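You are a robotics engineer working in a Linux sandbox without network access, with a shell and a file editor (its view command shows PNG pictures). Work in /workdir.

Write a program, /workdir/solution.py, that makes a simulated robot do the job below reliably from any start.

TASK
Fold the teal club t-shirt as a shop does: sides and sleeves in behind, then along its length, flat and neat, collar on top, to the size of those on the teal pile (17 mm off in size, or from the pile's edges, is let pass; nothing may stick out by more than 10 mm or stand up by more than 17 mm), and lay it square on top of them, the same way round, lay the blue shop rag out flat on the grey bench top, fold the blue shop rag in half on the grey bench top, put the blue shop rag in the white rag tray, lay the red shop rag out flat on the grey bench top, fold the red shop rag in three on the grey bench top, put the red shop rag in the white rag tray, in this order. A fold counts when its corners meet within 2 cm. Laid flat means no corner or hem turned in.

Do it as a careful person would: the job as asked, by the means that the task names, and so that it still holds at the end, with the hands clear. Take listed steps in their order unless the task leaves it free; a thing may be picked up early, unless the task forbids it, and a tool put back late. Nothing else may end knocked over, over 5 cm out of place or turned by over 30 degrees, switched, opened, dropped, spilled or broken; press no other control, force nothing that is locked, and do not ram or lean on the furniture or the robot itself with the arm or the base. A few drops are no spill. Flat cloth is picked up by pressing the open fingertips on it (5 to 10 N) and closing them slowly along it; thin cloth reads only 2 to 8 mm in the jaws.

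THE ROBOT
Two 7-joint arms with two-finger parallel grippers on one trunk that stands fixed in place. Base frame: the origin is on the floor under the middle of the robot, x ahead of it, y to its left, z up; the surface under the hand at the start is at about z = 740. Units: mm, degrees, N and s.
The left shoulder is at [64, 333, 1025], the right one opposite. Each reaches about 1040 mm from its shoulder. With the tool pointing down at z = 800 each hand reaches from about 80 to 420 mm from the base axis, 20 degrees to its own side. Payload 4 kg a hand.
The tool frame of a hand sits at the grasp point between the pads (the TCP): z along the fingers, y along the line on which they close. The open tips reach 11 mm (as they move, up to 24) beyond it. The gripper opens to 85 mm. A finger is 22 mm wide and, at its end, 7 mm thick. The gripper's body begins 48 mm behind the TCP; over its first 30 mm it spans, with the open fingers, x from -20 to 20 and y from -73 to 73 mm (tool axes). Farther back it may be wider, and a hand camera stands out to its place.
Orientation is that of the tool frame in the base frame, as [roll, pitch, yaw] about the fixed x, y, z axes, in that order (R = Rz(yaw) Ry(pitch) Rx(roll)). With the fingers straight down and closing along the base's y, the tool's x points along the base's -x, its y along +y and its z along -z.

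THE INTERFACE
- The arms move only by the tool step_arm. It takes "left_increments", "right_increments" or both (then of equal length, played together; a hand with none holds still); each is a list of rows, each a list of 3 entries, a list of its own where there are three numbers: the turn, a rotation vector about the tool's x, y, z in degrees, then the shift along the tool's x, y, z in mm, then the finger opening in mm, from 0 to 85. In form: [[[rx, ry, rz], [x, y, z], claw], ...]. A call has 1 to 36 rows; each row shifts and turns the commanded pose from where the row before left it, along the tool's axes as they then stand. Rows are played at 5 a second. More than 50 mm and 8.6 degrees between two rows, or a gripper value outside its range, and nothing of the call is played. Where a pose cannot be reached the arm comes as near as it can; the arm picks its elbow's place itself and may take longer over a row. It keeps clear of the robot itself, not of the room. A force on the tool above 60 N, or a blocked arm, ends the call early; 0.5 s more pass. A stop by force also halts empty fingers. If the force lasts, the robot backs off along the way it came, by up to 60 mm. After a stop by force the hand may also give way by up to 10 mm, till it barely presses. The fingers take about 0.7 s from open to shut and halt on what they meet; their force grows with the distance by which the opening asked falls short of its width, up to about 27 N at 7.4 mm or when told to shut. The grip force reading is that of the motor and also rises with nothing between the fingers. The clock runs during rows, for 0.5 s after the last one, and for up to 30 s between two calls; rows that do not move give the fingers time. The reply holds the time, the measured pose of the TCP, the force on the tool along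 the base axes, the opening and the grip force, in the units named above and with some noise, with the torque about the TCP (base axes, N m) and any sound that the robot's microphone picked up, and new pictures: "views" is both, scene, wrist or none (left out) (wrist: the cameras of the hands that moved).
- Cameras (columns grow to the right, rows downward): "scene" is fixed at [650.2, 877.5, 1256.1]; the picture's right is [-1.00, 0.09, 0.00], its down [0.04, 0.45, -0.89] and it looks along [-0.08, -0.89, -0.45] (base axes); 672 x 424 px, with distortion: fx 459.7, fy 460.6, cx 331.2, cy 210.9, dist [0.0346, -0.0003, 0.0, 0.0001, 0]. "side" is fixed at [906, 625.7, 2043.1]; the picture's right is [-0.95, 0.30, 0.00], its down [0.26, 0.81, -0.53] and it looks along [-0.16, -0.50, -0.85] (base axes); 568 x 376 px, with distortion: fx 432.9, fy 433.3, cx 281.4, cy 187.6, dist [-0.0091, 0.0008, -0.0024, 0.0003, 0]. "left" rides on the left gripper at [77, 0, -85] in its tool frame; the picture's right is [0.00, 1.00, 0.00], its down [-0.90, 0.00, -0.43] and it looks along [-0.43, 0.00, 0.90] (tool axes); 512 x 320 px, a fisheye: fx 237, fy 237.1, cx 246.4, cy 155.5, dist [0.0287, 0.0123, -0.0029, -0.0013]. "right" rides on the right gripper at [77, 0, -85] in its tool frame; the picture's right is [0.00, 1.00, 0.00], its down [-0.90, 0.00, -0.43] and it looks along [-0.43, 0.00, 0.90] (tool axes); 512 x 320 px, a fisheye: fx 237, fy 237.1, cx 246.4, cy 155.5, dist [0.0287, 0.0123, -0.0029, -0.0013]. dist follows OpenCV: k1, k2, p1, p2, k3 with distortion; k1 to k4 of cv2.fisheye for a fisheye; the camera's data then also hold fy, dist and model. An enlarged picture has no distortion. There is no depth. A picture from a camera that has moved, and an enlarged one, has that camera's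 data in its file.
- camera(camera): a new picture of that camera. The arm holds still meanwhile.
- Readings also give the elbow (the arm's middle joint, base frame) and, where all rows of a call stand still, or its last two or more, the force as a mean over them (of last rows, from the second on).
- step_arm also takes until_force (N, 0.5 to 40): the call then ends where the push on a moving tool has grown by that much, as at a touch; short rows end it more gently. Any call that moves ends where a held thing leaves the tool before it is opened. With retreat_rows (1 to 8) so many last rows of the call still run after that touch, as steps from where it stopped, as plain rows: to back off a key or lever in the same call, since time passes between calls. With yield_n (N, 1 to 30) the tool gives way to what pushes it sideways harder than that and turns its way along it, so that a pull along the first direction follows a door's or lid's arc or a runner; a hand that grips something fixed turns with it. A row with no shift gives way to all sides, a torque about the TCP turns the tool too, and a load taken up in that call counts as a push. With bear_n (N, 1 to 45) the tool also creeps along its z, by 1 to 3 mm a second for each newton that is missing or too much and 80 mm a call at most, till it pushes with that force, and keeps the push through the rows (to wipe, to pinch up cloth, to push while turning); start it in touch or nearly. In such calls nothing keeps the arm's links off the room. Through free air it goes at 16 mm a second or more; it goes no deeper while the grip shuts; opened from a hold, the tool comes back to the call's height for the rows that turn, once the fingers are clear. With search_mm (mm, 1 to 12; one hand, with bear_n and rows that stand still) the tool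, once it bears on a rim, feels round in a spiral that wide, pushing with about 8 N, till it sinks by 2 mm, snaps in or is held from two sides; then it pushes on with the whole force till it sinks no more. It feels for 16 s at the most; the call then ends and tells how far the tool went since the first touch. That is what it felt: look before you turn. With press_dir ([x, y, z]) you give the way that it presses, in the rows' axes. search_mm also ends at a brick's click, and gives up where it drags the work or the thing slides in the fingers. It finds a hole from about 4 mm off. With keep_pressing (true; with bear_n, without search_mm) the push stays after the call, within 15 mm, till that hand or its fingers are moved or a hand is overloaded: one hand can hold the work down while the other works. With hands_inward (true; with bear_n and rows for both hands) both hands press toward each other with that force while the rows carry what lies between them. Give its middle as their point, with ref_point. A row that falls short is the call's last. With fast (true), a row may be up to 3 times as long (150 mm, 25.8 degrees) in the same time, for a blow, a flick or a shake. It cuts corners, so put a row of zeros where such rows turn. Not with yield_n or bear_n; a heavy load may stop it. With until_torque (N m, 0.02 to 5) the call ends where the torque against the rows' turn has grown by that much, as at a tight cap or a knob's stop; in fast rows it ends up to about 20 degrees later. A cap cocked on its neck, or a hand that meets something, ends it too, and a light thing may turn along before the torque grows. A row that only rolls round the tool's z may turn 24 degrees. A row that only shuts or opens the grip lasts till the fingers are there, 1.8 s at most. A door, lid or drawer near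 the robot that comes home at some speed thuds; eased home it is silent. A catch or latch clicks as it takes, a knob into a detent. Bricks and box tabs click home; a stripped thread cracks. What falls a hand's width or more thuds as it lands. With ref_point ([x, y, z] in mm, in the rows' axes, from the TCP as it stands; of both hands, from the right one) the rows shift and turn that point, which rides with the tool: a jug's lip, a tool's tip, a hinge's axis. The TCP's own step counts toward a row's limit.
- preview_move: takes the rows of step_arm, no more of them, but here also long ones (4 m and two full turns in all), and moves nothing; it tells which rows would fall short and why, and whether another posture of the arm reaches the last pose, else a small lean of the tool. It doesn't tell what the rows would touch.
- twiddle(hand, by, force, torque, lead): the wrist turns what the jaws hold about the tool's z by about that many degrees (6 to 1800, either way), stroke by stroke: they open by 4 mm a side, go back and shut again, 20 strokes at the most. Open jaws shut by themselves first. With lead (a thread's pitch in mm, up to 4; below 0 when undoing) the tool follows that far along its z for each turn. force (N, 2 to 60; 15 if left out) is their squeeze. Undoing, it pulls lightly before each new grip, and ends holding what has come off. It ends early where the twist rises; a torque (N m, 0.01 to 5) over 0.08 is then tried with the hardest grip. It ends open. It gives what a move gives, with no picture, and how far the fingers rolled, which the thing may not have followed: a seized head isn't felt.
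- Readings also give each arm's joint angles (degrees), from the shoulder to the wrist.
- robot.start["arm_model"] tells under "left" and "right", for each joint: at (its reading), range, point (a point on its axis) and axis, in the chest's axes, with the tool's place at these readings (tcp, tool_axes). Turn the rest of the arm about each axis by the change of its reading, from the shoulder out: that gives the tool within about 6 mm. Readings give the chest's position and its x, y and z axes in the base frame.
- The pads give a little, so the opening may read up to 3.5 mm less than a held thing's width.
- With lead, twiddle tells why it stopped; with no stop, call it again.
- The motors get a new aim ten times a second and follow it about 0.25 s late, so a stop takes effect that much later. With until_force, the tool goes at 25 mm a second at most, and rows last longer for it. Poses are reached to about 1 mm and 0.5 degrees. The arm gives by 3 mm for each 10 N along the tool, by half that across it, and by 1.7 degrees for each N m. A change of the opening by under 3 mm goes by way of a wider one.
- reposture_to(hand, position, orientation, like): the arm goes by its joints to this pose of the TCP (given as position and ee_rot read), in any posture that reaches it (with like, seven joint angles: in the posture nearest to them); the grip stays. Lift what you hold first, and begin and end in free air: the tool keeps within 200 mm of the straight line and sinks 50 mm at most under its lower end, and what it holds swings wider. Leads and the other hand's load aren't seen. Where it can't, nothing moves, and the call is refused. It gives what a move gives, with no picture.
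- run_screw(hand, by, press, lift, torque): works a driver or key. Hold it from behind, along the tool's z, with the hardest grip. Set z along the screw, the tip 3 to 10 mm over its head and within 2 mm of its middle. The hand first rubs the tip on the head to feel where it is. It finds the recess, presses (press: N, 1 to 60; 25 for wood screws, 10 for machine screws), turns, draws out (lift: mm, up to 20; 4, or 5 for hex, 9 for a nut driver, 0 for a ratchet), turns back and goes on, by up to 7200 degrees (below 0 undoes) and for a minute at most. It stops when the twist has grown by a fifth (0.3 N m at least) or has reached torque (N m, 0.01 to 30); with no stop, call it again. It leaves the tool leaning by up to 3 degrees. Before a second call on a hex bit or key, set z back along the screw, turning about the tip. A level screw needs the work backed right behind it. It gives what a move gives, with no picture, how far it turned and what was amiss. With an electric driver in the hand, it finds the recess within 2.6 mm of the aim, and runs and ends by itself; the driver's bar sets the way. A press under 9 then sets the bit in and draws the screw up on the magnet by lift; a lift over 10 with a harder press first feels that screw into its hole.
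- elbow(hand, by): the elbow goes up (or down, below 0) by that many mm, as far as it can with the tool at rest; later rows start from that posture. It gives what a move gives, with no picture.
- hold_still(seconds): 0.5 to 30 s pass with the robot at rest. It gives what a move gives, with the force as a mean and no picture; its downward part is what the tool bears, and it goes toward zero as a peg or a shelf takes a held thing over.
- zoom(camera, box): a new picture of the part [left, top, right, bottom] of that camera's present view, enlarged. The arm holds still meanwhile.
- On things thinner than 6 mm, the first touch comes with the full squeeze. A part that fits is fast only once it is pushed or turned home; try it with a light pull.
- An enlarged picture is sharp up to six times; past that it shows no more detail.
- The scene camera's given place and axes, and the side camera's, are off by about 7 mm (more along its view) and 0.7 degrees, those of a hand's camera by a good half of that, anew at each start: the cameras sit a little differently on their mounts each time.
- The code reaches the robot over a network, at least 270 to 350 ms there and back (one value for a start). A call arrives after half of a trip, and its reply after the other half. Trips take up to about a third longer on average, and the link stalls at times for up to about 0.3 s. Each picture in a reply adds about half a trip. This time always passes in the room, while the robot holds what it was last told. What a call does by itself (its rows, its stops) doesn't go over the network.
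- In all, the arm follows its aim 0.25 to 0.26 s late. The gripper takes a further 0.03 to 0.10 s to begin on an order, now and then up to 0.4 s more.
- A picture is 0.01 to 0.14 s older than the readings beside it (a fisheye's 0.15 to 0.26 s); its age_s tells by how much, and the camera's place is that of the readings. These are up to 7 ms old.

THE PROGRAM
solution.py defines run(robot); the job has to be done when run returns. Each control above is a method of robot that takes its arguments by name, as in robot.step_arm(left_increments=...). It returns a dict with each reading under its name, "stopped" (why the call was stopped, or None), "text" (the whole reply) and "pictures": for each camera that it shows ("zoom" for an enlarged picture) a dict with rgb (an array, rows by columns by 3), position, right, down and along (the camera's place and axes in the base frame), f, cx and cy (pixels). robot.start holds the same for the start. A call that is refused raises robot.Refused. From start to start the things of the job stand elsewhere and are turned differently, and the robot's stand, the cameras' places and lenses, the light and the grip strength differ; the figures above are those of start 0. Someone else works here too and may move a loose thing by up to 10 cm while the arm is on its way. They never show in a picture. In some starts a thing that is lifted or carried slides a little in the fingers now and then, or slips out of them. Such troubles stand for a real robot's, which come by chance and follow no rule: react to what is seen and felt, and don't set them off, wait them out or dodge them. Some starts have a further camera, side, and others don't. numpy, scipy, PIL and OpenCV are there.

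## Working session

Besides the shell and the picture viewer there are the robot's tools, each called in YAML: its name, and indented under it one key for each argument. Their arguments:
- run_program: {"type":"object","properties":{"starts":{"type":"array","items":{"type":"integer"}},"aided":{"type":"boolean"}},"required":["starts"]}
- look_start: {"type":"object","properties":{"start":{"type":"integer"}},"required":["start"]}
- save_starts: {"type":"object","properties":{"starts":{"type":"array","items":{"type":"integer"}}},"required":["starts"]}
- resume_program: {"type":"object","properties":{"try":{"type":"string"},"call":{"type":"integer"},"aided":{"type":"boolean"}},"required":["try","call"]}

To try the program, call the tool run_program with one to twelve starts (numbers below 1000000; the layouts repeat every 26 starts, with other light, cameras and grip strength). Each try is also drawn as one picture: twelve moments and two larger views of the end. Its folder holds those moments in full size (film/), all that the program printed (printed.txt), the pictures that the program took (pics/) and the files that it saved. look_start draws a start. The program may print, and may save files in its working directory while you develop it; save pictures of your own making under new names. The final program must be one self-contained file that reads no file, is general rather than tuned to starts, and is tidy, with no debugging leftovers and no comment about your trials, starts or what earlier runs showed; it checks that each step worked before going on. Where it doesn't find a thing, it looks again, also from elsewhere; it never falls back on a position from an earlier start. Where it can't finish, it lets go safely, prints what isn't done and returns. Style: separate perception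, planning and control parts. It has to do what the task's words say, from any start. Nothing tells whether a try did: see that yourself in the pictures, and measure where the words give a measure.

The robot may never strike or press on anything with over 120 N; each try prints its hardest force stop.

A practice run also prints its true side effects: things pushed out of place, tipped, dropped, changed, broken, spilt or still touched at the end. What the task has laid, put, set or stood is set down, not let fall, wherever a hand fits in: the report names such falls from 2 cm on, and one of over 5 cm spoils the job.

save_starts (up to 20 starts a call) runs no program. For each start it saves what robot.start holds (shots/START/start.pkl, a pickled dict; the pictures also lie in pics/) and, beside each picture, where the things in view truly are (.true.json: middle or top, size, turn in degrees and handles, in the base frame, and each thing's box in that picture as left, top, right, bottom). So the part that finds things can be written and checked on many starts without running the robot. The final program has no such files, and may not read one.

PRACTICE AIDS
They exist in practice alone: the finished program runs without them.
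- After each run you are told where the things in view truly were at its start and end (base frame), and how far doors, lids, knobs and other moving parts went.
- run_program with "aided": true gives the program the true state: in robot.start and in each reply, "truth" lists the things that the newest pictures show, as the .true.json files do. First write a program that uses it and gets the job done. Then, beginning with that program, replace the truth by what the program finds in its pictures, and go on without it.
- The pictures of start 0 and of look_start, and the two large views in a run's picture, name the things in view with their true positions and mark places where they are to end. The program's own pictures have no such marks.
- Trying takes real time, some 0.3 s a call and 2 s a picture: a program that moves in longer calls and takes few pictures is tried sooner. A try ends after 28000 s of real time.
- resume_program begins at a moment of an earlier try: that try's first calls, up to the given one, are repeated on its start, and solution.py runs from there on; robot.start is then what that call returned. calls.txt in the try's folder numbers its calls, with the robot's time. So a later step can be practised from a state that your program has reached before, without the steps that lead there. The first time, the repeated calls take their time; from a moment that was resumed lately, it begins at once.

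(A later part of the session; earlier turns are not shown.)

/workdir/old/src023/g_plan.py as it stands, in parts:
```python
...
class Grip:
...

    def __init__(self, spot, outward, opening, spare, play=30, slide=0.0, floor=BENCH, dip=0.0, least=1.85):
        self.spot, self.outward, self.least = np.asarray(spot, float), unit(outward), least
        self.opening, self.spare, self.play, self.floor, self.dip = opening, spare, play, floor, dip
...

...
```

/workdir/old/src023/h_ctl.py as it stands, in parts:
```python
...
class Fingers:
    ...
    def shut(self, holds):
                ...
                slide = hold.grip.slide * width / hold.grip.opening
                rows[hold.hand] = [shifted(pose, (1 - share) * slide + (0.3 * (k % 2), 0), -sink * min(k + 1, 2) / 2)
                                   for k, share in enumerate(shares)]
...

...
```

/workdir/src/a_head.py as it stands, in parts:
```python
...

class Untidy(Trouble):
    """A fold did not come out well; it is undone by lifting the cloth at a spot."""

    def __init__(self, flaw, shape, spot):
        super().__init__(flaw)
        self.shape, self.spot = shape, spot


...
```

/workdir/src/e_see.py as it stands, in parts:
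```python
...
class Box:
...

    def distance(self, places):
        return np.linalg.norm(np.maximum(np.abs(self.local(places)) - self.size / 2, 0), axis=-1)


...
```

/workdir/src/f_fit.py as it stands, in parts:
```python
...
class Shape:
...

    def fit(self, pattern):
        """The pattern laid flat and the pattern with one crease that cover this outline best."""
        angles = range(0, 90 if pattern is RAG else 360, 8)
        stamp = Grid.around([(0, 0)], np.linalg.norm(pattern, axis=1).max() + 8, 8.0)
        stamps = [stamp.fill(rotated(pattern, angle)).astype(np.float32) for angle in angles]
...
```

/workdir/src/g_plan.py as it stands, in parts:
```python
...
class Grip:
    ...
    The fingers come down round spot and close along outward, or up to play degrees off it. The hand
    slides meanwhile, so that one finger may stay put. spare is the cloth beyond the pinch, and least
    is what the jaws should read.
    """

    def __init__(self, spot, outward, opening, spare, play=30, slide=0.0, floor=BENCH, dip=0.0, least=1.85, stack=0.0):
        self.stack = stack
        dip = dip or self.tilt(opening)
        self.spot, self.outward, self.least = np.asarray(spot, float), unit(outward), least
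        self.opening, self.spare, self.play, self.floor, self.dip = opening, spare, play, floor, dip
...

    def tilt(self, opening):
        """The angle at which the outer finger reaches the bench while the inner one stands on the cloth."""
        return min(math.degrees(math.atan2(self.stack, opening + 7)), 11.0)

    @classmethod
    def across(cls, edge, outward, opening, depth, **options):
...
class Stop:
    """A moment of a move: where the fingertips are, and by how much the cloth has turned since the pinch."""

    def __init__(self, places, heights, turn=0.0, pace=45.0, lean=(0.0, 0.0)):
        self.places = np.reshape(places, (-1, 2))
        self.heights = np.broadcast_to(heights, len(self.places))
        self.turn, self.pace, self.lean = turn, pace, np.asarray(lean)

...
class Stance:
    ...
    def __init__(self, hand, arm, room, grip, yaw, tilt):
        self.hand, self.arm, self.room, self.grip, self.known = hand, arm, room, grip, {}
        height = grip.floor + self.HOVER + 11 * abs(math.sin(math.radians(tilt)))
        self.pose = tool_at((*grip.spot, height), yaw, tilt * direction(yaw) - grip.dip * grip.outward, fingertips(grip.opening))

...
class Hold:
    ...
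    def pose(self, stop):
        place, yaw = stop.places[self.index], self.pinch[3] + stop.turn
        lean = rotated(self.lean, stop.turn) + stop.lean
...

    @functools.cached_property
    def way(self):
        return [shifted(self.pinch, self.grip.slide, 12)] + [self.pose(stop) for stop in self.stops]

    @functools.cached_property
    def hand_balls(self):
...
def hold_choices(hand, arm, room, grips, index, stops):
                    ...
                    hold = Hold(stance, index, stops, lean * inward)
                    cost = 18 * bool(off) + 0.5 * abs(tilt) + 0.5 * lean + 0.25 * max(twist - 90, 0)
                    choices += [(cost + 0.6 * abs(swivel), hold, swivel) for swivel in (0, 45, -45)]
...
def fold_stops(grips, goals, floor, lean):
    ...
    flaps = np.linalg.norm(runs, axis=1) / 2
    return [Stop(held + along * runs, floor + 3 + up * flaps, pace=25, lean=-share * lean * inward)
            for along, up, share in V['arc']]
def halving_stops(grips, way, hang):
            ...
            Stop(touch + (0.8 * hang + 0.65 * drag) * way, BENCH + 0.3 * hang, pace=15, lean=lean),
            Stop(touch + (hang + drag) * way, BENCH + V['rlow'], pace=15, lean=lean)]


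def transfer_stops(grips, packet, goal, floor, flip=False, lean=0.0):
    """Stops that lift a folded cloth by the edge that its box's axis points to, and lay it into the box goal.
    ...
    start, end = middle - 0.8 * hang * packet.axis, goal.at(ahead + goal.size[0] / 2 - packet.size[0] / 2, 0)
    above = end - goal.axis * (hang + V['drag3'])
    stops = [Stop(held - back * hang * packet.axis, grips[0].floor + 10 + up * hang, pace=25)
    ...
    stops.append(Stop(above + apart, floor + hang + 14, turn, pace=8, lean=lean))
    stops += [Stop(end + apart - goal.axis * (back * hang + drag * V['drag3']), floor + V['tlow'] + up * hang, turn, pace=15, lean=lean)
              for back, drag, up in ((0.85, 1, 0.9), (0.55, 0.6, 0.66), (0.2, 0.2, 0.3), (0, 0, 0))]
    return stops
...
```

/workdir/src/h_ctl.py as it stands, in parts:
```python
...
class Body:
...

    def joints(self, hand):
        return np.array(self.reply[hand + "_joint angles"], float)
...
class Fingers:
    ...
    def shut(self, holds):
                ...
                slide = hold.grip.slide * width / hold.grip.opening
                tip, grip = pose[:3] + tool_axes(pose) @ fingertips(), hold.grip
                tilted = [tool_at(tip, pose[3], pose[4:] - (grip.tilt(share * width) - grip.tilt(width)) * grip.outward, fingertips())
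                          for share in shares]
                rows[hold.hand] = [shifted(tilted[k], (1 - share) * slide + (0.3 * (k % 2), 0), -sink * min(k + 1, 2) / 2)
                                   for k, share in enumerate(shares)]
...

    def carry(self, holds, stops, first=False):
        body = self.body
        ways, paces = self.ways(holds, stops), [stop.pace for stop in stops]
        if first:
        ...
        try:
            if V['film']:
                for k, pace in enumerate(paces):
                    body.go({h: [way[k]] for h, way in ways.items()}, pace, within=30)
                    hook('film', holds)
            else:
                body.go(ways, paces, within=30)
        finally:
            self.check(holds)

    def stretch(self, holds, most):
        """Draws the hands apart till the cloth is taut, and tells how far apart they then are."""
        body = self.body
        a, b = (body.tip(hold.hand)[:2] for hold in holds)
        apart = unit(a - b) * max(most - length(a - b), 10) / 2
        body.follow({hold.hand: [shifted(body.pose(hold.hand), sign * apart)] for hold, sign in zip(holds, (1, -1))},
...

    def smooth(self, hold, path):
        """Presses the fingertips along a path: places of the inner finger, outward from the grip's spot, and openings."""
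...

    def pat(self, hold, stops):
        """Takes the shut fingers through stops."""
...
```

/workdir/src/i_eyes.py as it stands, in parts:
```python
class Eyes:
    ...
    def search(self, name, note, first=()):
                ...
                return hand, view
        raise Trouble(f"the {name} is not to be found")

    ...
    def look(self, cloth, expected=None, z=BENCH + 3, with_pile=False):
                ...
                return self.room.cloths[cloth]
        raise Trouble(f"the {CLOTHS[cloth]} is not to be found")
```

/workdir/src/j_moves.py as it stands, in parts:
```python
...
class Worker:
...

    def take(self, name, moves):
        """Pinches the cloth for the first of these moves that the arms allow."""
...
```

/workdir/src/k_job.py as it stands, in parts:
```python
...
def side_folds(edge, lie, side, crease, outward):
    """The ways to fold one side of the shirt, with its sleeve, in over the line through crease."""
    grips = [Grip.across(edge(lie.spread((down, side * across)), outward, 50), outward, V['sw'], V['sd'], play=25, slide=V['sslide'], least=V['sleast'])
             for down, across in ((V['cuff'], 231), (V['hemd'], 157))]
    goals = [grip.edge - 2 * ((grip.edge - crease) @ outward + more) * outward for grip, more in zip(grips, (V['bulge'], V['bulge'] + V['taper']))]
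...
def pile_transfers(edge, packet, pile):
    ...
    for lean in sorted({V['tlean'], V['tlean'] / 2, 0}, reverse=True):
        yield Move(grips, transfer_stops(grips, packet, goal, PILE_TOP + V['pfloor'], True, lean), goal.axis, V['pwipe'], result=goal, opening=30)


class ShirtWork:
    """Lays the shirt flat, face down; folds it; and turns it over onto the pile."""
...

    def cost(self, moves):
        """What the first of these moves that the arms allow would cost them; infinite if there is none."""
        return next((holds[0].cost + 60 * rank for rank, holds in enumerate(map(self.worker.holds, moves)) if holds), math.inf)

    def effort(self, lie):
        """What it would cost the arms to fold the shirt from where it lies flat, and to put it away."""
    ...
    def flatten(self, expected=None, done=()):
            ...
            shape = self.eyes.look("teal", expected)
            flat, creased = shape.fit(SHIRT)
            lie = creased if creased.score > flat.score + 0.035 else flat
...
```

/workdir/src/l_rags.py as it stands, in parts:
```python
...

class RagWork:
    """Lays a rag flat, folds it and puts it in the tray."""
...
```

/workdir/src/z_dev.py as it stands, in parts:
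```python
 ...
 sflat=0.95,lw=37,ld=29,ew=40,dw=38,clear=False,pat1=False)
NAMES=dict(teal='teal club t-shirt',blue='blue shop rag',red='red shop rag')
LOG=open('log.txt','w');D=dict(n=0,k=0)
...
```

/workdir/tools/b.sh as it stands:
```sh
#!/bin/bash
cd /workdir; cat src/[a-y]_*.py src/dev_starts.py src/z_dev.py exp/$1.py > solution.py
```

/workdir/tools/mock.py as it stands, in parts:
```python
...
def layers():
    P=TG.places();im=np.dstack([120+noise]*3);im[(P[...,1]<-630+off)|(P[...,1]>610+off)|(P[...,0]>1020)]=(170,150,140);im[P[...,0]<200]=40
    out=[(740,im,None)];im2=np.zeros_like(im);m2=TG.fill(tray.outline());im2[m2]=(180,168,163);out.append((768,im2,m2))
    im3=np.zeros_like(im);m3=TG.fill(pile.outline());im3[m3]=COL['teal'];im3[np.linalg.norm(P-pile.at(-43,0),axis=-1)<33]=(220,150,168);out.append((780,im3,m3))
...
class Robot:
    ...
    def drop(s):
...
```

View /workdir/runs/023_start5/film.png

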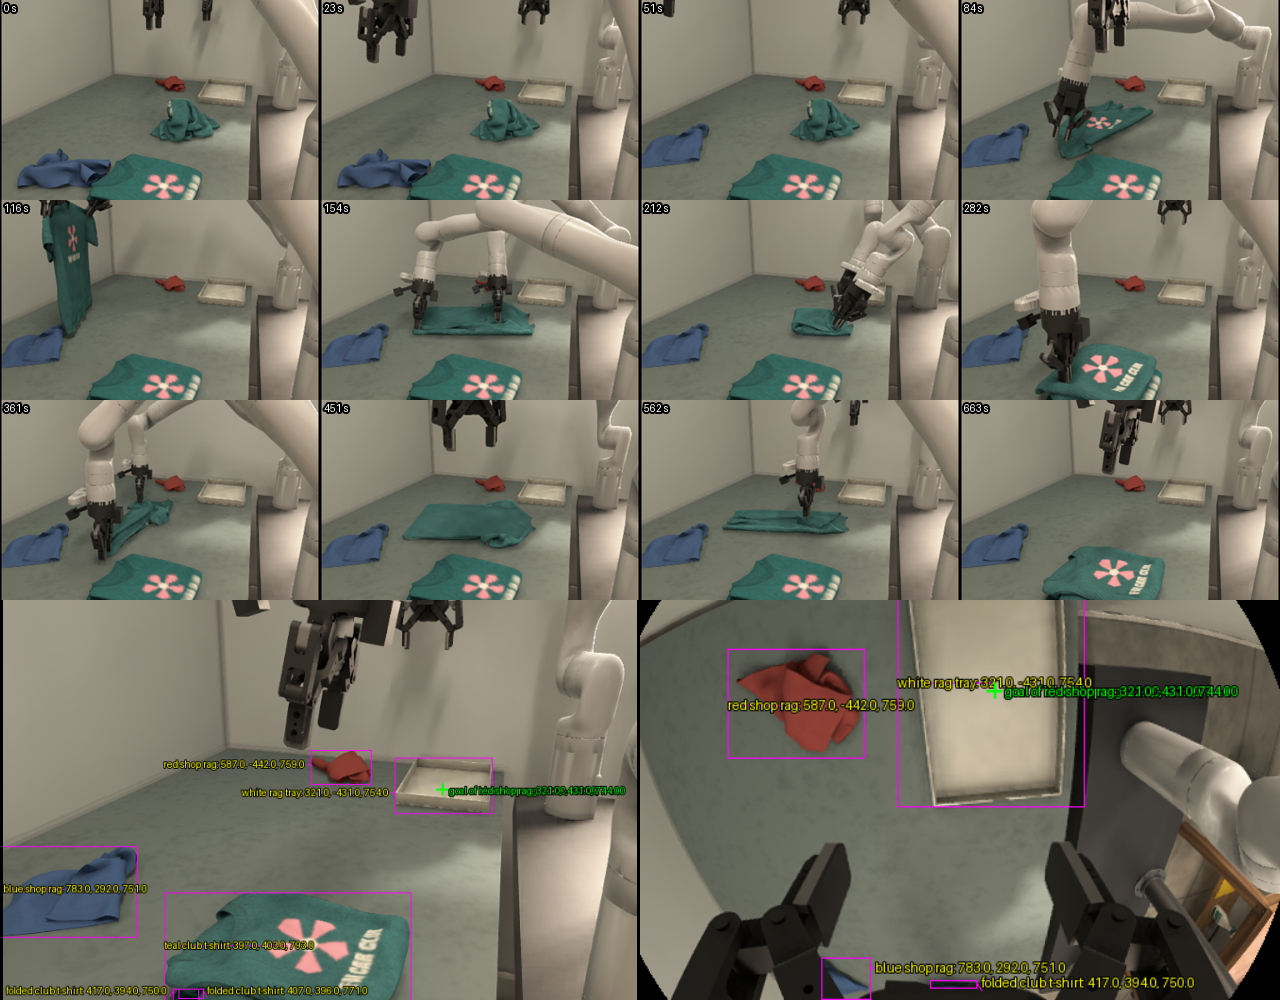

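```bash
cd /workdir; mkdir -p old/src042; cp src/*.py old/src042/; python3 - <<'E'
import re
def sub(f,a,b,n=1):
    s=open(f).read();assert s.count(a)>=1,(f,a);open(f,'w').write(s.replace(a,b) if n==0 else s.replace(a,b,n))
# head
sub('src/a_head.py','''class Untidy(Trouble):
    """A fold did not come out well; it is undone by lifting the cloth at a spot."""

    def __init__(self, flaw, shape, spot):
        super().__init__(flaw)
        self.shape, self.spot = shape, spot
''','''class Lost(Trouble):
    """A thing is nowhere to be seen."""


class Untidy(Trouble):
    """A cloth did not come to lie as it should; undo is the move that takes it up again."""

    def __init__(self, flaw, undo):
        super().__init__(flaw)
        self.undo = undo
''')
sub('src/i_eyes.py','raise Trouble(f"the {name} is not to be found")','raise Lost(f"the {name} is not to be found")')
sub('src/i_eyes.py','raise Trouble(f"the {CLOTHS[cloth]} is not to be found")','raise Lost(f"the {CLOTHS[cloth]} is not to be found")')
# plan
sub('src/g_plan.py','''least=1.85, stack=0.0):
        self.stack = stack
        dip = dip or self.tilt(opening)
''','''least=1.85):
''')
sub('src/g_plan.py','''    def tilt(self, opening):
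        """The angle at which the outer finger reaches the bench while the inner one stands on the cloth."""
        return min(math.degrees(math.atan2(self.stack, opening + 7)), 11.0)

''','')
sub('src/g_plan.py','''    slides meanwhile, so that one finger may stay put. spare is the cloth beyond the pinch, and least
    is what the jaws should read.
    """

    def __init__(self, spot, outward, opening, spare, play=30, slide=0.0, floor=BENCH, dip=0.0, least=1.85):
''','''    slides meanwhile, so that the inner finger may stay put, and dip lowers the outer one. spare is the
    cloth beyond the pinch, and least is what the jaws should read.
    """

    def __init__(self, spot, outward, opening, spare, play=30, slide=0.0, floor=BENCH, dip=0.0, least=1.85):
''')
sub('src/g_plan.py','''    """A moment of a move: where the fingertips are, and by how much the cloth has turned since the pinch."""

    def __init__(self, places, heights, turn=0.0, pace=45.0, lean=(0.0, 0.0)):''','''    """A moment of a move: where the fingertips are, by how much the cloth has turned, and how far it is turned over."""

    def __init__(self, places, heights, turn=0.0, pace=45.0, lean=(0.0, 0.0), over=0.0):''')
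sub('src/g_plan.py','self.turn, self.pace, self.lean = turn, pace, np.asarray(lean)','self.turn, self.pace, self.lean, self.over = turn, pace, np.asarray(lean), over')
sub('src/g_plan.py','''        self.hand, self.arm, self.room, self.grip, self.known = hand, arm, room, grip, {}
''','''        self.hand, self.arm, self.room, self.grip, self.known = hand, arm, room, grip, {}
        self.askew = wrap(yaw + 90 - heading(grip.outward), 180)
''')
sub('src/g_plan.py','place, yaw = stop.places[self.index], self.pinch[3] + stop.turn','place, yaw = stop.places[self.index], self.pinch[3] + stop.turn - 2 * stop.over * self.stance.askew')
sub('src/g_plan.py','''floor + 3 + up * flaps, pace=25, lean=-share * lean * inward)''','''floor + 3 + up * flaps, pace=25, lean=-share * lean * inward, over=share)''')
sub('src/g_plan.py','cost = 18 * bool(off) +','cost = grip.fuss * bool(off) +')
sub('src/g_plan.py','dip=0.0, least=1.85):\n','dip=0.0, least=1.85, fuss=18):\n        self.fuss = fuss\n')
s=open('src/g_plan.py').read();s=re.sub(r'def level_stops.*?\n\n\n(?=def camera)','',s,flags=re.S)
s=s.replace('flip=False, lean=0.0):','drag, flip=False, lean=0.0):').replace("(hang + V['drag3'])","(hang + drag)").replace("drag * V['drag3']","share * drag").replace("for back, drag, up in ((0.85","for back, share, up in ((0.85")
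open('src/g_plan.py','w').write(s)
# control
sub('src/h_ctl.py','''                tip, grip = pose[:3] + tool_axes(pose) @ fingertips(), hold.grip
                tilted = [tool_at(tip, pose[3], pose[4:] - (grip.tilt(share * width) - grip.tilt(width)) * grip.outward, fingertips())
                          for share in shares]
''','')
sub('src/h_ctl.py','shifted(tilted[k], (1','shifted(pose, (1')
sub('src/h_ctl.py','''            if V['film']:
                for k, pace in enumerate(paces):
                    body.go({h: [way[k]] for h, way in ways.items()}, pace, within=30)
                    hook('film', holds)
            else:
                body.go(ways, paces, within=30)
        finally:
''','''            body.go(ways, paces, within=30)
        except Trouble:
            last = stops[-1]
            if not last.lean.any() or any(length(body.tip(hold.hand)[:2] - last.places[hold.index]) > 70 for hold in holds):
                raise
            hook('upright')
            body.go(self.ways(holds, [Stop(last.places, last.heights, last.turn, over=last.over)]), 15, within=30)
        finally:
''')
sub('src/h_ctl.py','''    def carry(self, holds, stops, first=False):
''','''    def carry(self, holds, stops, first=False):
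        """Takes the held cloth through stops; where the arms cannot lean as planned at the end, they stay upright."""
''')
sub('src/h_ctl.py','''    def joints(self, hand):''','''    def clock(self):
        return float(self.reply["t"])

    def joints(self, hand):''')
# moves
s=open('src/j_moves.py').read()
a=s.index('    def smooth(self');b=s.index('    def pat(self')
s=s[:a]+'''    def smooth(self, tip, outward):
        """Strokes a corner of a cloth outward."""
        grip = Grip(tip - 9 * outward, outward, 62, 0, play=20)
        holds = self.holds(Move([grip], [Stop(grip.spot, BENCH + 50)], outward, 0))
        if holds:
            hook('plan', 'iron', [grip], holds, holds[0].stops)
            self.fingers.smooth(holds[0], [(-31, opening) for opening in range(8, 63, 6)])

'''+s[b:]
s=s.replace('''    def take(self, name, moves):''','''    def cost(self, moves):
        """What the first of these moves that the arms allow would cost them; infinite if there is none."""
        return next((holds[0].cost + 60 * rank for rank, holds in enumerate(map(self.holds, moves)) if holds), math.inf)

    def take(self, name, moves):''')
s+='''

class Work:
    """Takes a cloth through its steps: flat, folded, put away. Where one goes wrong, it starts over.

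    Once the robot's clock has passed until, a flawed step is let stand and reported instead.
    """

    GRACE = 200.0

    def __init__(self, worker, cloth, until):
        self.worker, self.eyes, self.room = worker, worker.eyes, worker.room
        self.cloth, self.name, self.until = cloth, CLOTHS[cloth], until
        self.expected, self.held, self.kinds, self.flaws = None, None, [], []

    def late(self, grace=0.0):
        return self.worker.body.clock() > self.until + grace

    def do(self):
        """Tells what is not done."""
        while not self.late(self.GRACE):
            self.flaws = []
            try:
                self.put_away(*self.fold(*self.flatten()))
                return self.flaws
            except Trouble as trouble:
                self.kinds = []
                self.recover(trouble)
        return [f"the {self.name} is not folded and put away"]

    def recover(self, trouble):
        hook('trouble', trouble)
        self.worker.fingers.put_down()
        self.expected = None
        if isinstance(trouble, Untidy):
            self.attempt(trouble.undo)
        elif isinstance(trouble, NoWay):
            self.attempt(lambda: self.open(self.look()))

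    def attempt(self, move, *arguments):
        """Makes a move that may fail without harm."""
        try:
            move(*arguments)
        except Trouble as trouble:
            hook('trouble', trouble)
            self.worker.fingers.put_down()
            self.expected = None
            self.kinds.append("slip")

    def require(self, good, flaw, undo):
        if not good and not self.late():
            raise Untidy(flaw, undo)
        self.flaws += [flaw] * (not good)

    def look(self):
        return self.eyes.look(self.cloth, self.expected)

    def open(self, shape):
        """One move toward having the cloth flat: the first lay with two hands that can be made, else a draw with one."""
        for kind, lay in self.lays(shape):
            with contextlib.suppress(NoWay):
                hook('kind', kind)
                self.expected = self.worker.lay_out(self.cloth, shape, home=self.HOME, **lay)
                self.kinds.append(kind)
                return
        hook('kind', 'draw')
        self.draw(shape, self.draw_grips(shape) + top_grips(self.room, shape.middle))

    def draw(self, shape, grips):
        self.expected, self.held = self.worker.draw_out(self.cloth, shape, grips, self.HANG, self.HOME + (30, 0), self.BEARINGS)
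        self.kinds.append("draw")

    def taking_up(self, shape, spot):
        """The move that undoes a fold by lifting the cloth at a spot."""
        return lambda: (hook('kind', 'undo'), self.draw(shape, top_grips(self.room, spot) + top_grips(self.room, shape.middle)))
'''
open('src/j_moves.py','w').write(s)
# shirt
s=open('src/k_job.py').read()
s=s[:s.index('class ShirtWork')]
s=s.replace("play=25, slide=V['sslide'], least=V['sleast'])\n             for down, across in ((V['cuff'], 231), (V['hemd'], 157))]","play=25, fuss=fuss)\n             for down, across, fuss in ((V['cuff'], 231, 18), (V['hemd'], 157, 60))]")
s=s.replace("PILE_TOP + V['pfloor'], True, lean)","PILE_TOP + V['pfloor'], 8, True, lean)")
s+='''class ShirtWork(Work):
    """Lays the shirt flat, face down; folds it; and turns it over onto the pile."""

    HOME = np.array([500.0, 30.0])
    HANG, BEARINGS = 520.0, (90, 270, 75, 105, 255, 285)
    DETOUR = 500.0
    PATS = ((-92, -62), (-92, 62), (-62, 62), (-62, -62), (0, -40), (0, 0), (0, 40), (60, 60), (60, 0), (60, -60))

    def __init__(self, worker, until):
        super().__init__(worker, "teal", until)
        self.lies, self.limit = [], math.inf

    def clear_pile(self):
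        """Takes any rag that lies on the pile or against it out of the way."""
        for cloth in ("blue", "red"):
            for _ in range(4):
                shape = self.room.cloths.get(cloth)
                if not shape or self.room.pile.distance(shape.rim).min() < 45:
                    self.attempt(self.move_aside, cloth)

    def move_aside(self, cloth):
        shape = self.eyes.look(cloth)
        grips = [tip_grip(shape, tip) for tip in farthest_tips(shape, self.room.pile.centre) if self.room.pile.distance(tip) > 45]
        if self.room.pile.distance(shape.rim).min() < 45:
            expected, _ = self.worker.draw_out(cloth, shape, grips + top_grips(self.room, shape.middle), 330,
                                               np.array([800.0, self.room.left - 200]), range(0, 360, 30))
            self.eyes.look(cloth, expected)

    def effort(self, lie):
        """What it would cost the arms to fold the shirt from where it lies flat, and to put it away."""
        down, half, total = direction(lie.angle), V['W'] / 2, 0.0
        folds = [side_folds(as_planned, lie, side, lie.at((0, side * half)), side * left_of(down)) for side in (1, -1)]
        for moves in folds + [hem_folds(as_planned, Box(lie.at((SHIRT_LENGTH / 2, 0)), -down, (SHIRT_LENGTH, 2 * half)))]:
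            total += self.worker.cost(moves)
            if total == math.inf:
                return total
        packet = Box(lie.at((V['L'] / 2, 0)), down, (V['L'], 2 * half))
        return total + min(self.worker.cost(pile_transfers(as_planned, packet, self.room.pile)), self.DETOUR)

    def good_lies(self):
        """The lies of the flat shirt from which all of the folding can be done; the easiest first."""
        def bother(places, bearing):
            middles, hems = (places + direction(bearing) * SHIRT_LENGTH * share for share in (0.5, 1))
            return 0.3 * np.linalg.norm(middles - self.HOME, axis=1) + np.maximum(hems[:, 0] - 780, 0)

        found, footprint = [], cover_points((SHIRT - (5, 0)) * (1, 1.06))
        for bearings in V['bearings']:
            for origin, angle, cost in itertools.islice(self.room.placings("teal", footprint, bearings, bother), V['nlies']):
                lie = Lie(SHIRT, *origin, angle)
                found.append((cost + self.effort(lie), lie))
            if angle > 45 and sum(cost < self.DETOUR for cost, _ in found) >= 2:
                break
        hook('lies', *['%.0f:%d,%d,%d' % (cost, *lie.origin, lie.angle) for cost, lie in found])
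        found.sort(key=lambda entry: entry[0])
        self.limit = found[0][0] + 130
        return [lie for cost, lie in found if cost < self.limit]

    def look(self):
        """The shirt's shape on the bench; if it is not there, it is first taken off the pile."""
        try:
            return super().look()
        except Lost:
            self.taking_up(self.look_at_pile(), self.room.pile.at(80, -62))()
            return super().look()

    def flatten(self):
        self.clear_pile()
        self.lies, tries = self.lies or self.good_lies(), 0
        while not self.late(self.GRACE):
            shape = self.look()
            flat, creased = shape.fit(SHIRT)
            hook('fit', shape, creased if creased.score > flat.score + 0.035 else flat, flat, creased)
            hook('gaps', shape.inside(flat.spread(SHIRT[[2, 5, 6, 9, 10, 13, 14, 17]])))
            if flat.score > 0.93 and not shape.printed:
                tries += 1 + 5 * self.late()
                if flat.score > 0.95 - 0.005 * max(tries - 2, 0):
                    if self.effort(flat) < self.limit + 60 * tries:
                        return shape, flat
                    self.lies.sort(key=lambda good: length(good.origin - flat.origin) < 50 and abs(wrap(good.angle - flat.angle)) < 15)
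            self.attempt(self.open, shape)
        raise Trouble("the t-shirt does not come to lie flat")

    def square_lays(self, shape, lie):
        """The ways to lay the shirt out by its shoulders or by the corners of its hem."""
        shoulders, hems = [shoulder(V['U']), shoulder(-V['U'])], [SHIRT[9], SHIRT[10]]
        for kind, pair, ahead in (("shoulders", shoulders, -1), ("hem", hems, 1)):
            if all(is_free(shape, lie, p) for p in pair) and lie.over(pair[0]) == lie.over(pair[1]):
                face_up = shape.printed == (lie.over(pair[0]) == lie.over((150, 0)))
                ways = [lie.way(p, (ahead, (0.45 if ahead < 0 else 1) * np.sign(p[1]))) for p in pair]
                edges = [(shape.edge if ahead < 0 else shape.tip)(lie.at(p), way, 35) for p, way in zip(pair, ways)]
                line, bearing = pair[0][0] - 20 * ahead, 90 - 90 * ahead
                yield kind, dict(grips=[Grip.across(edge, way, V['lw'], V['ld']) for edge, way in zip(edges, ways)],
                                 footprint=(SHIRT * (1, 1.08) - (line, 0)) * ahead,
                                 wanted=bearing + (self.lies[0].angle if self.lies else 0),
                                 lead=lie.way(pair[0], (ahead, 0)) * (-1 if face_up else 1), span=2 * pair[0][1] - 20,
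                                 targets=[(good.at((line, 0)), good.angle + bearing) for good in self.lies])

    def lays(self, shape):
        """The ways to lay the shirt out with two hands, as kinds and arguments of lay_out; the best first."""
        kinds, (flat, creased) = self.kinds, shape.fit(SHIRT)
        lie = creased if creased.score > flat.score + 0.035 else flat
        misled = shape.area < 100000 and len(kinds) > 1 and set(kinds[-2:]) <= {"shoulders", "hem"}
        if lie.score > 0.84 and not misled:
            square = sorted(self.square_lays(shape, lie), key=lambda entry: kinds[-1:] == [entry[0]])
            yield from (entry for entry in square if kinds[-2:] != [entry[0]] * 2)
            yield from ((kind, dict(lay, targets=None)) for kind, lay in square if kinds[-2:] != [kind] * 2)
        ends, drawn = two_ends(shape), kinds[-1:] == ["draw"]
        third = third_tip(shape, *ends)
        if drawn and (length(ends[0] - ends[1]) > 465 or kinds[-2:] == ["draw"] * 2):
            yield "ends", dict(grips=[tip_grip(shape, tip, V['ew']) for tip in ends], most=580,
                               footprint=np.array([(0.0, 265), (0, -265), (-300, -150), (-300, 150)]))
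        if not drawn and shape.area > 60000 and kinds[-2:] != ["third"] * 2:
            for end in sorted(ends, key=lambda end: -length(end - third)):
                yield "third", dict(grips=[tip_grip(shape, tip, V['ew']) for tip in (third, end)], most=560,
                                    footprint=np.array([(0.0, 230), (0, -230), (-390, -160), (-390, 160)]))

    def draw_grips(self, shape):
        """Grips for drawing the shirt out: its tips, and now and then a place farther in, which frees what is caught."""
        drawn = self.kinds[-1:] == ["draw"]
        tips = farthest_tips(shape, self.held if drawn else shape.centre)
        inward = tips[0] + 90 * unit(shape.middle - tips[0])
        if not drawn and shape.area > 60000:
            tips.insert(0, third_tip(shape, *two_ends(shape)))
        stuck = self.kinds.count("draw") % 3 == 2 and len(self.kinds) > 4 and shape.inside(inward) > 20
        return top_grips(self.room, inward) * bool(stuck) + [tip_grip(shape, tip, V['dw'], least=0.6) for tip in tips]

    def fold(self, shape, lie):
        """Folds the flat shirt; gives its shape and its box, whose axis points away from the collar."""
        worker, out = self.worker, left_of(direction(lie.angle))
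        worker.move("fold the first side", side_folds(shape.edge, lie, 1, lie.at((0, V['W'] / 2)), out))
        shape = self.eyes.look("teal")
        crease = np.array([shape.edge(lie.at((down, V['W'] / 2 - 10)), out, 50) for down in np.linspace(70, 400, 12)])
        hook('crease', (crease - lie.origin) @ out)
        down = rotated(unit(crease[6:10].mean(0) - crease[:4].mean(0)), math.degrees(V['taper'] / 280))
        moved = shape.refit(SHIRT, [*lie.origin, lie.angle, heading(out), V['W'] / 2])
        hook('fit', shape, moved, lie, moved)
        if moved.score > 0.92 and abs(wrap(moved.angle - lie.angle)) < 15:
            hook('moved', (moved.origin - lie.origin) @ out, moved.angle - lie.angle)
            lie = moved
        worker.move("fold the second side", side_folds(shape.edge, lie, -1, crease[:5].mean(0) - left_of(down) * V['W2'], -left_of(down)))
        shape = self.eyes.look("teal", z=BENCH + 6)
        strip = shape.box(-down)
        hook('box', strip, strip.overhang(shape.rim))
        self.require(170 < strip.size[1] < 200 and strip.overhang(shape.rim)[1] < 16 and strip.size[0] > 400,
                     "the t-shirt's sides are not folded neatly", self.taking_up(shape, strip.at(strip.size[0] / 2 - 130, 0)))
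        strip = strip.reaching(shape.rim)
        worker.move("fold the hem up", hem_folds(shape.edge, strip))
        return self.look_at_packet(Box(strip.at((strip.size[0] - V['L']) / 2, 0), -strip.axis, (V['L'], V['W'])))

    def look_at_packet(self, expected):
        """The packet's shape and its box, whose axis points to its fold."""
        shape = self.eyes.look("teal", expected.outline(), z=BENCH + 10)
        box = shape.box(-expected.axis).reaching(shape.rim)
        hook('box', box, box.overhang(shape.rim))
        self.require(207 < box.size[0] < 238 and 173 < box.size[1] < 202 and box.overhang(shape.rim).max() < 14,
                     "the t-shirt is not folded neatly to size", self.taking_up(shape, box.at(30, 0)))
        return shape, Box(box.centre, -box.axis, box.size)

    def turns(self, shape, packet):
        """Moves that put the packet down elsewhere on the bench; first those to where it can go on the pile from."""
        grips, pile = fold_grips(shape.edge, packet), self.room.pile

        def bother(places, bearing):
            return (0.4 * np.linalg.norm(places - self.HOME, axis=1) + abs(wrap(bearing - heading(pile.axis)))
                    + 3 * max(abs(wrap(bearing - heading(packet.axis))) - 90, 0))

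        footprint = cover_points(Box((0, 0), (1, 0), packet.size + 60).outline())
        goals = [Box(place, direction(bearing), packet.size) for place, bearing, _ in
                 itertools.islice(self.room.placings("teal", footprint, range(0, 360, 15), bother), 8)]
        handy = (goal for goal in goals if self.worker.cost(pile_transfers(as_planned, goal, pile)) < math.inf)
        for goal in itertools.chain(handy, goals):
            yield Move(grips, transfer_stops(grips, packet, goal, BENCH + 4, 8), goal.axis, 20, result=goal, opening=30)

    def put_away(self, shape, packet):
        pile = self.eyes.pile()
        for _ in range(3):
            if self.worker.cost(pile_transfers(shape.edge, packet, pile)) < math.inf:
                break
            shape, packet = self.look_at_packet(self.worker.move("turn the t-shirt", self.turns(shape, packet)))
        self.worker.move("put the t-shirt on the pile", pile_transfers(shape.edge, packet, pile))
        self.worker.pat([pile.at(*spot) for spot in self.PATS], PILE_TOP + 3)
        shape = self.look_at_pile()
        self.require(shape.printed and (pile.overhang(shape.rim) < V['pover']).all(),
                     "the t-shirt does not lie square on the pile", self.taking_up(shape, pile.at(80, -62)))
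        del self.room.cloths["teal"]

    def look_at_pile(self):
        pile = self.room.pile
        shape = self.eyes.look("teal", pile.outline(10), z=PILE_TOP + 12, with_pile=True)
        local = pile.local(shape.rim)
        hook('box', Box(pile.at(*(local.max(0) + local.min(0)) / 2), pile.axis, np.ptp(local, axis=0)), local.min(0), local.max(0), pile.centre, heading(pile.axis), pile.size)
        return shape
'''
open('src/k_job.py','w').write(s)
sub('src/e_see.py','''    def distance(self, places):''','''    def overhang(self, points):
        """How far points reach beyond the ends and beyond the sides."""
        return np.abs(self.local(points)).max(0) - self.size / 2

    def distance(self, places):''')
sub('src/f_fit.py','''    def fit(self, pattern):
        """The pattern laid flat and the pattern with one crease that cover this outline best."""
        angles = range(0, 90 if pattern is RAG else 360, 8)
''','''    @functools.cached_property
    def shirt_lies(self):
        """The flat shirt and the shirt with one crease that cover this outline best."""
        pattern, angles = SHIRT, range(0, 360, 8)
''')
sub('src/k_job.py','shape.fit(SHIRT)','shape.shirt_lies',0)
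# rags
s=open('src/l_rags.py').read()
s=s[:s.index('class RagWork')]
s+='''def box_hems(shape, corners):
    """For each hem of a rag that lies spread out: the worse flaw of its corners, two grips and the way out."""
    box = shape.box((1, 0))
    for out in (box.axis, -box.axis, left_of(box.axis), -left_of(box.axis)):
        places = [box.centre + RAG_SIDE / 2 * out + side * (RAG_SIDE / 2 - V['sc'] - 2) * left_of(out) for side in (1, -1)]
        yield (max(flaw for flaw, _, way in corners if way @ out > 0),
               [Grip.across(shape.edge(place, out, 20), out, V['hw'], V['hd'], play=20) for place in places], out)


class RagWork(Work):
    """Lays a rag flat, folds it and puts it in the tray, where it lies on the rag under, if there is one."""

    HOME = np.array([530.0, 20.0])
    HANG, BEARINGS = 370.0, (90, 270, 75, 105, 255, 285, 60, 120, 240, 300)
    SPREAD = RAG - (RAG_SIDE / 2 - 20, 0)

    def __init__(self, worker, cloth, layers, until, under=None):
        super().__init__(worker, cloth, until)
        self.layers, self.under = layers, under
        self.size = np.array([RAG_SIDE / layers, RAG_SIDE])
        self.floor = TRAY_FLOOR + 5 * bool(under)

    def flatten(self):
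        smoothed = tries = 0
        while not self.late(self.GRACE):
            shape = self.look()
            hook('corners', shape)
            corners = spread_corners(shape)
            curled = [corner for corner in corners if smoothed < 2 and corner[0] > (V['iron'], 13.5)[smoothed]]
            if curled:
                smoothed += 1
                for _, tip, way in curled:
                    self.attempt(self.worker.smooth, tip, way)
            elif corners and lies_flat(shape, corners, 3 * max(tries - 1, 0) + 15 * self.late()):
                hook('flat', True)
                return (shape,)
            else:
                smoothed, tries = 0, tries + bool(corners)
                self.attempt(self.open, shape)
        raise Trouble(f"the {self.name} does not come to lie flat")

    def hem_lays(self, shape):
        """The ways to lay the rag out by a whole hem. If that has not made it flat, it is turned over."""
        kinds, corners = self.kinds, spread_corners(shape)
        over = kinds[-1:] == ["hem"] and bool(corners or kinds[-2:] == ["hem"] * 2 and shape.area > 60000)
        hems = [([corner_grip(shape, corner, out) for corner in (a, b)], out) for a, b, out in showing_hems(shape)[:2]]
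        if corners:
            sign = -1 if kinds[-1:] == ["over"] else 1
            hems = [hem[1:] for hem in sorted(box_hems(shape, corners), key=lambda hem: sign * hem[0] - 4 * abs(hem[2][0]))]
        for grips, out in hems:
            yield "over" if over else "hem", dict(grips=grips, footprint=self.SPREAD, lead=-out if over else out, unroll=not over)

    def lays(self, shape):
        """The ways to lay the rag out with two hands, as kinds and arguments of lay_out; the best first."""
        kinds = self.kinds
        if not (kinds[-1:] == ["hem"] and shape.area < 45000 or kinds[-3:] == ["hem"] * 3 and shape.area < 60000):
            yield from self.hem_lays(shape)
        sides = [(corner, side) for corner in shape.corners() if corner.flaw < 14 for side in (0, 1)]
        sides.sort(key=lambda entry: 3 * entry[0].flaw - entry[0].runs[entry[1]])
        for corner, side in sides[:3]:
            run = corner.runs[side]
            if (run > 160 and shape.area > (66000 if kinds[-2:] == ["part"] * 2 else 45000)
                    or run > 215 and shape.area > 33000 and "part" not in kinds[-2:]):
                far = hem_grip(shape, corner, side, min(run - 16, 250))
                yield "part", dict(grips=[corner_grip(shape, corner, far.outward), far], footprint=self.SPREAD, lead=far.outward, unroll=True)
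        for corner, side in sides[:4] if "slant" not in kinds[-3:] else []:
            tip = farthest_tips(shape, corner.tip, 1)[0]
            if corner.runs[side] > 80 and length(tip - corner.tip) > 300:
                yield "slant", dict(grips=[hem_grip(shape, corner, side, min(corner.runs[side] - 20, V['offd'])), tip_grip(shape, tip)],
                                    footprint=np.array([(15.0, 170), (15, -170), (-90, -200), (-230, 0), (-90, 200)]))
        ends = two_ends(shape)
        if kinds[-1:] == ["draw"] and len(kinds) > 1 and "ends" not in kinds[-4:] and length(ends[0] - ends[1]) > 300:
            yield "ends", dict(grips=[tip_grip(shape, tip) for tip in ends], most=400,
                               footprint=np.array([(15.0, 190), (15, -190), (-200, 0)]))

    def draw_grips(self, shape):
        """Grips for drawing the rag out: its corners and tips, and now and then a side, so as not to go round in circles."""
        kinds = self.kinds
        if kinds[-1:] == ["draw"]:
            tips = farthest_tips(shape, self.held)
        else:
            tips = [corner.tip for corner in shape.corners() if corner.flaw < 10 and min(corner.runs) < 180] + farthest_tips(shape, shape.centre)
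        if kinds[-1:] in (["ends"], ["slant"]) or kinds[-1:] == ["draw"] and kinds.count("draw") % 3 == 0:
            tips.insert(0, third_tip(shape, *two_ends(shape)))
        return [tip_grip(shape, tip) for tip in tips]

    def unfold(self, shape, box):
        """Lays the folded rag out again by its top layer, whose free edge the box's axis points to."""
        spots = [box.at(box.size[0] / 2 - 32, across) for across in (105, -105)]
        if shape.inside(np.array(spots)).min() > 15:
            grips = [Grip(spot, box.axis, 40, 30, play=25, floor=self.room.floor_at(spot)) for spot in spots]
            with contextlib.suppress(NoWay):
                hook('kind', 'unfold')
                self.expected = self.worker.lay_out(self.cloth, shape, grips, self.SPREAD, self.HOME, unroll=True)
                return
        self.taking_up(shape, shape.middle)()

    def ways_to_fold(self, shape):
        """Moves that pinch up a ridge across the flat rag and lay it over; only those after which it can go in the tray."""
        space = self.room.space(self.cloth)
        for hint in V['hints']:
            box = shape.box(hint)
            along = box.size[0] * (0.5 - 1 / self.layers)
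            spots = [shape.edge(box.at(along, 0) + side * box.size[1] / 2, side, 25) - V['rin'] * side
                     for side in (left_of(box.axis), -left_of(box.axis))]
            grips = [Grip(spot, box.axis, V['rw'], V['rw'] / 2, play=10) for spot in spots]
            if self.layers == 2:
                stops = halving_stops(grips, -box.axis, RAG_SIDE / 2 - grips[0].spare)
            else:
                run = box.size[0] * 2 / 3 - V['zb'] - grips[0].spare
                stops = fold_stops(grips, [spot - run * box.axis for spot in spots], BENCH + V['zf'], V['flean'])
            folded = Box(stops[-1].places.mean(0) + (self.size[0] / 2 + 10) * box.axis, box.axis, self.size)
            if space(folded.outline(30)).min() > 0 and self.worker.cost(self.ways_to_tray(as_planned, folded, self.room.tray)) < math.inf:
                yield Move(grips, stops, -box.axis, V['rwipe'], result=folded, rise=V['rrise'])

    def is_neat(self, shape, box, leeway):
        """Whether the outline is that of the folded rag, with its layers square on each other."""
        wider, longer = box.size - self.size
        return (-6 - leeway < wider < 4 * self.layers + leeway and -5 - 2 * leeway < longer < 9 + leeway / 2
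                and box.overhang(shape.rim).max() < 8 + leeway and shape.inside(box.outline()).min() > -11 - leeway)

    def fold(self, shape):
        """Folds the flat rag; gives its shape and its box, whose axis points to the free edge of the top layer."""
        folded = self.worker.move(f"fold the {self.name}", self.ways_to_fold(shape))
        shape = self.eyes.look(self.cloth, folded.outline(20), z=BENCH + 5)
        box = shape.box(folded.axis)
        hook('box', box, box.overhang(shape.rim), shape.inside(box.outline()))
        self.require(self.is_neat(shape, box, 0), f"the {self.name} is not folded neatly", lambda: self.unfold(shape, box))
        return shape, box

    def ways_to_tray(self, edge, box, tray):
        """Moves that take all the layers beside the free edge of the top one, and lay the rag in the tray."""
        floor = self.floor if tray is self.room.tray else BENCH
        dip = math.degrees(math.atan(V['dip'][self.layers - 2] / (V['cw'] + 7)))
        if V['how'] == 'ends':
            outs = left_of(box.axis), -left_of(box.axis)
            along = np.mean([(edge(box.at(box.size[0] / 2, across), box.axis, 25) - box.centre) @ box.axis for across in (-100, 100)]) - V['cin']
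            places = [box.at(along, side * box.size[1] / 2) for side in (1, -1)]
        else:
            outs, places = (box.axis, box.axis), [box.at(box.size[0] / 2, side * V['cs']) for side in (1, -1)]
        grips = [Grip.across(edge(place, out, 25), out, V['cw'], V['cd'], play=10, dip=dip, slide=1) for place, out in zip(places, outs)]
        for grip in grips:
            grip.spare = V['cd'] + 1
        for back in (-4, 8):
            for way in sorted((left_of(tray.axis), -left_of(tray.axis)), key=lambda way: -way @ box.axis):
                goal = Box(tray.centre - back * way, way, box.size)
                yield Move(grips, transfer_stops(grips, box, goal, floor, V['cdrag'], lean=V['clean']),
                           [rotated(out, heading(way) - heading(box.axis)) for out in outs], V['cforth'], result=goal, opening=V['copen'], rise=V['crise'])

    def put_away(self, shape, box):
        self.check_in_tray(self.worker.move(f"put the {self.name} in the tray", self.ways_to_tray(shape.edge, box, self.eyes.tray())))

    def check_in_tray(self, goal):
        self.goal, tray = goal, self.eyes.tray()
        shape = self.eyes.look(self.cloth, goal.outline(), z=self.floor + 5)
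        box = shape.box(goal.axis)
        hook('box', box, box.overhang(shape.rim), shape.inside(box.outline()), tray.overhang(shape.rim))
        self.require(self.is_neat(shape, box, 4) and tray.overhang(shape.rim).max() < 0,
                     f"the {self.name} does not lie neatly in the tray", lambda: self.take_out(shape, box))

    def take_out(self, shape, box):
        """Takes the rag out of the tray again, and sees to the one under it."""
        if not self.under:
            return self.unfold(shape, box)
        self.taking_up(shape, shape.middle)()
        self.look()
        self.under.until = self.until - self.GRACE
        self.under.see_to()

    def see_to(self):
        """Folds the rag anew if it no longer lies neatly in the tray."""
        try:
            self.check_in_tray(self.goal)
        except Trouble as trouble:
            self.recover(trouble)
            self.flaws = self.do()
'''
open('src/l_rags.py','w').write(s)
sub('src/l_rags.py',"        self.floor = TRAY_FLOOR + 5 * bool(under)\n","        self.floor, self.goal = TRAY_FLOOR + 5 * bool(under), None\n")
sub('src/l_rags.py',"        self.under.until = self.until - self.GRACE\n        self.under.see_to()","        if self.under.goal:\n            self.under.until = self.until - self.GRACE\n            self.under.see_to()")
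s=open('src/z_dev.py').read()
s=s.replace("NAMES=dict","""V.update(sfloor=8,swipe=22,srise=4,W=180,W2=189,taper=6,L=223,pback=-3,pover=(19,18),bearings=((-15,0,15),(-45,-30),(30,45),(-90,-75,-60),(60,75,90),range(135,226,15)),nlies=3,
 rwipe=16,rrise=4,zf=6,zb=-14,how='ends',cin=25,cw=44,cd=34,dip=(2.85,4.0),cdrag=14,cforth=22,copen=20,crise=1,cs=105)
NAMES=dict""")
open('src/z_dev.py','w').write(s)
E
cat > exp/e23.py <<'E'
TV=[dict(how='ends',cw=44,cd=34,cforth=22,clean=0,crise=1),dict(how='edge',cw=50,cd=40,cforth=28,clean=25,crise=2,cdrag=10),dict(how='ends',cw=56,cd=44,cforth=32,clean=0,crise=1)]
def main(J,start):
    J.eyes.survey();R=D['R']
    k=[0,1,2,3,5,7,8,9,11,14,15,19].index(start) if start is not None else 0
    try:
        ShirtWork(J,0).clear_pile();sh=J.eyes.look('teal')
        J.draw_out('teal',sh,[tip_grip(sh,t) for t in farthest_tips(sh,sh.centre)],400,np.array([900.,30.]),(90,270));J.eyes.look('teal',np.array([[750,-200],[950,200],[750,200.]]))
    except Trouble as e: log('TROUBLE',e);J.fingers.put_down()
    END=1000;base=dict(V);cnt={2:k,3:k//3}
    class Late(Exception): pass
    class W(RagWork):
        bench=False
        def pick(s):
            cnt[s.layers]+=1;V.update(base);V.update(TV[cnt[s.layers]%3]);return cnt[s.layers]%3
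        def open(s,sh):
            if R.t>END-40: raise Late
            return super().open(sh)
        def fold(s,sh):
            if R.t>END: raise Late
            s.v=s.pick();V['zb']=(-12,-17)[k%2];log('VAR F%d.%d'%(s.layers,k%2*(s.layers==3)));return super().fold(sh)
        def put_away(s,shape,box):
            if not s.bench: log('VAR T%d.%d.tray'%(s.layers,s.v));return super().put_away(shape,box)
            for i in range(3):
                if R.t>END+20: raise Late
                log('VAR T%d.%d.%d'%(s.layers,s.v,i));goal=J.move('put the red rag down',s.ways_to_tray(shape.edge,box,Box(s.HOME+(-30,0),left_of(rotated(box.axis,20*(-1)**i)),TRAY_SIZE)))
                shape=J.eyes.look(s.cloth,goal.outline(),z=BENCH+5);box=shape.box(goal.axis);hook('box',box,box.overhang(shape.rim),shape.inside(box.outline()))
                if not s.is_neat(shape,box,4): break
                s.v=s.pick()
            raise Untidy('again',lambda: s.unfold(shape,box))
    try:
        b=W(J,'blue',2,520);log('DONE',b.do(),R.t);r=W(J,'red',3,END,b);log('DONE',r.do(),R.t)
        if R.t<END-200:
            sh=J.eyes.look('red',z=754);r.attempt(r.take_out,sh,sh.box(r.goal.axis));e=r.expected
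            r=W(J,'red',2+k%2,END);r.bench=True;r.expected=e;r.do()
    except Late: pass
E
cat > exp/e24.py <<'E'
def main(J,start):
    J.eyes.survey();R=D['R'];b=RagWork(J,'blue',2,1400)
    for w in (ShirtWork(J,850),b,RagWork(J,'red',3,1900,b)): log('VAR',w.cloth);log('DONE',w.do(),R.t)
E
python3 - <<'E'
s=open('/workdir/tools/mock.py').read()
s=s.replace("pk=Box(pk.centre,pk.axis*(-1 if c.c=='red' else 1),pk.size);","").replace("if c.c=='blue': over(r,-o);c.p+=q.mean(0)+20*o-r","if F['fold']['self'].layers==2: over(r,-o);c.p+=q.mean(0)-10*o-r")
s=s.replace("c.z=750 if name[0]=='t' else 790 if c.c=='teal' else 770+len(c.c)*-0.1","c.z=750 if name[0]=='t' else 790 if c.c=='teal' else 749+5*(c.c=='red')")
s=s.replace("out.append((768,im2,m2))","out.append((768,im2,m2))")
open('/workdir/tools/mock.py','w').write(s)
E
tools/b.sh e24; time tools/m.sh 0 8; tools/sum.sh m 0 8; grep LIES out/mock_[08]/log.txt
```

```text
start 0 sim 528 s, real 62 s plans 18 repo 8
start 8 sim 560 s, real 42 s plans 19 repo 8
0: 
   teal
     1:25 draw 2:57 ends 3:99 shoulders 4:143 fold 5:106 fold 6:75 fold 7:39 put pat 8:41 
   blue
     9:13 draw 10:32 slant 11:49 hem 12:74 FLAT fold 13:37 put 14:37 
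   red
     15:13 draw 16:32 slant 17:47 hem 18:73 FLAT fold 19:24 put 20:24 
8: 
   teal
     1:13 draw 2:32 3:25 draw 4:57 ends 5:97 shoulders 6:143 fold 7:107 fold 8:75 fold 9:38 put pat 10:41 
   blue
     11:32 draw 12:35 slant 13:52 hem 14:73 FLAT fold 15:36 put 16:37 
   red
     17:13 draw 18:32 slant 19:47 hem 20:74 FLAT fold 21:24 put 22:24 
out/mock_0/log.txt:LIES 166:300,80,-15 196:300,-20,15 235:260,40,0 203:320,140,-30 208:360,180,-45 190:280,100,-30 221:320,-80,30 267:360,-120,45 232:280,-40,30 202:500,240,-90 148:400,220,-60 234:460,280,-75 165:500,-180,90 inf:400,-160,60 197:460,-140,75
out/mock_8/log.txt:LIES inf:380,80,15 inf:420,40,15 inf:440,100,0 311:400,260,-45 inf:460,240,-45 inf:440,300,-45 inf:440,-40,45 inf:380,40,30 inf:480,0,45 347:480,260,-60 inf:440,320,-60 351:560,240,-75 inf:520,-80,60 inf:580,-100,75 497:620,-140,75
real	1m3.041s
user	1m42.957s
sys	0m2.416s
```

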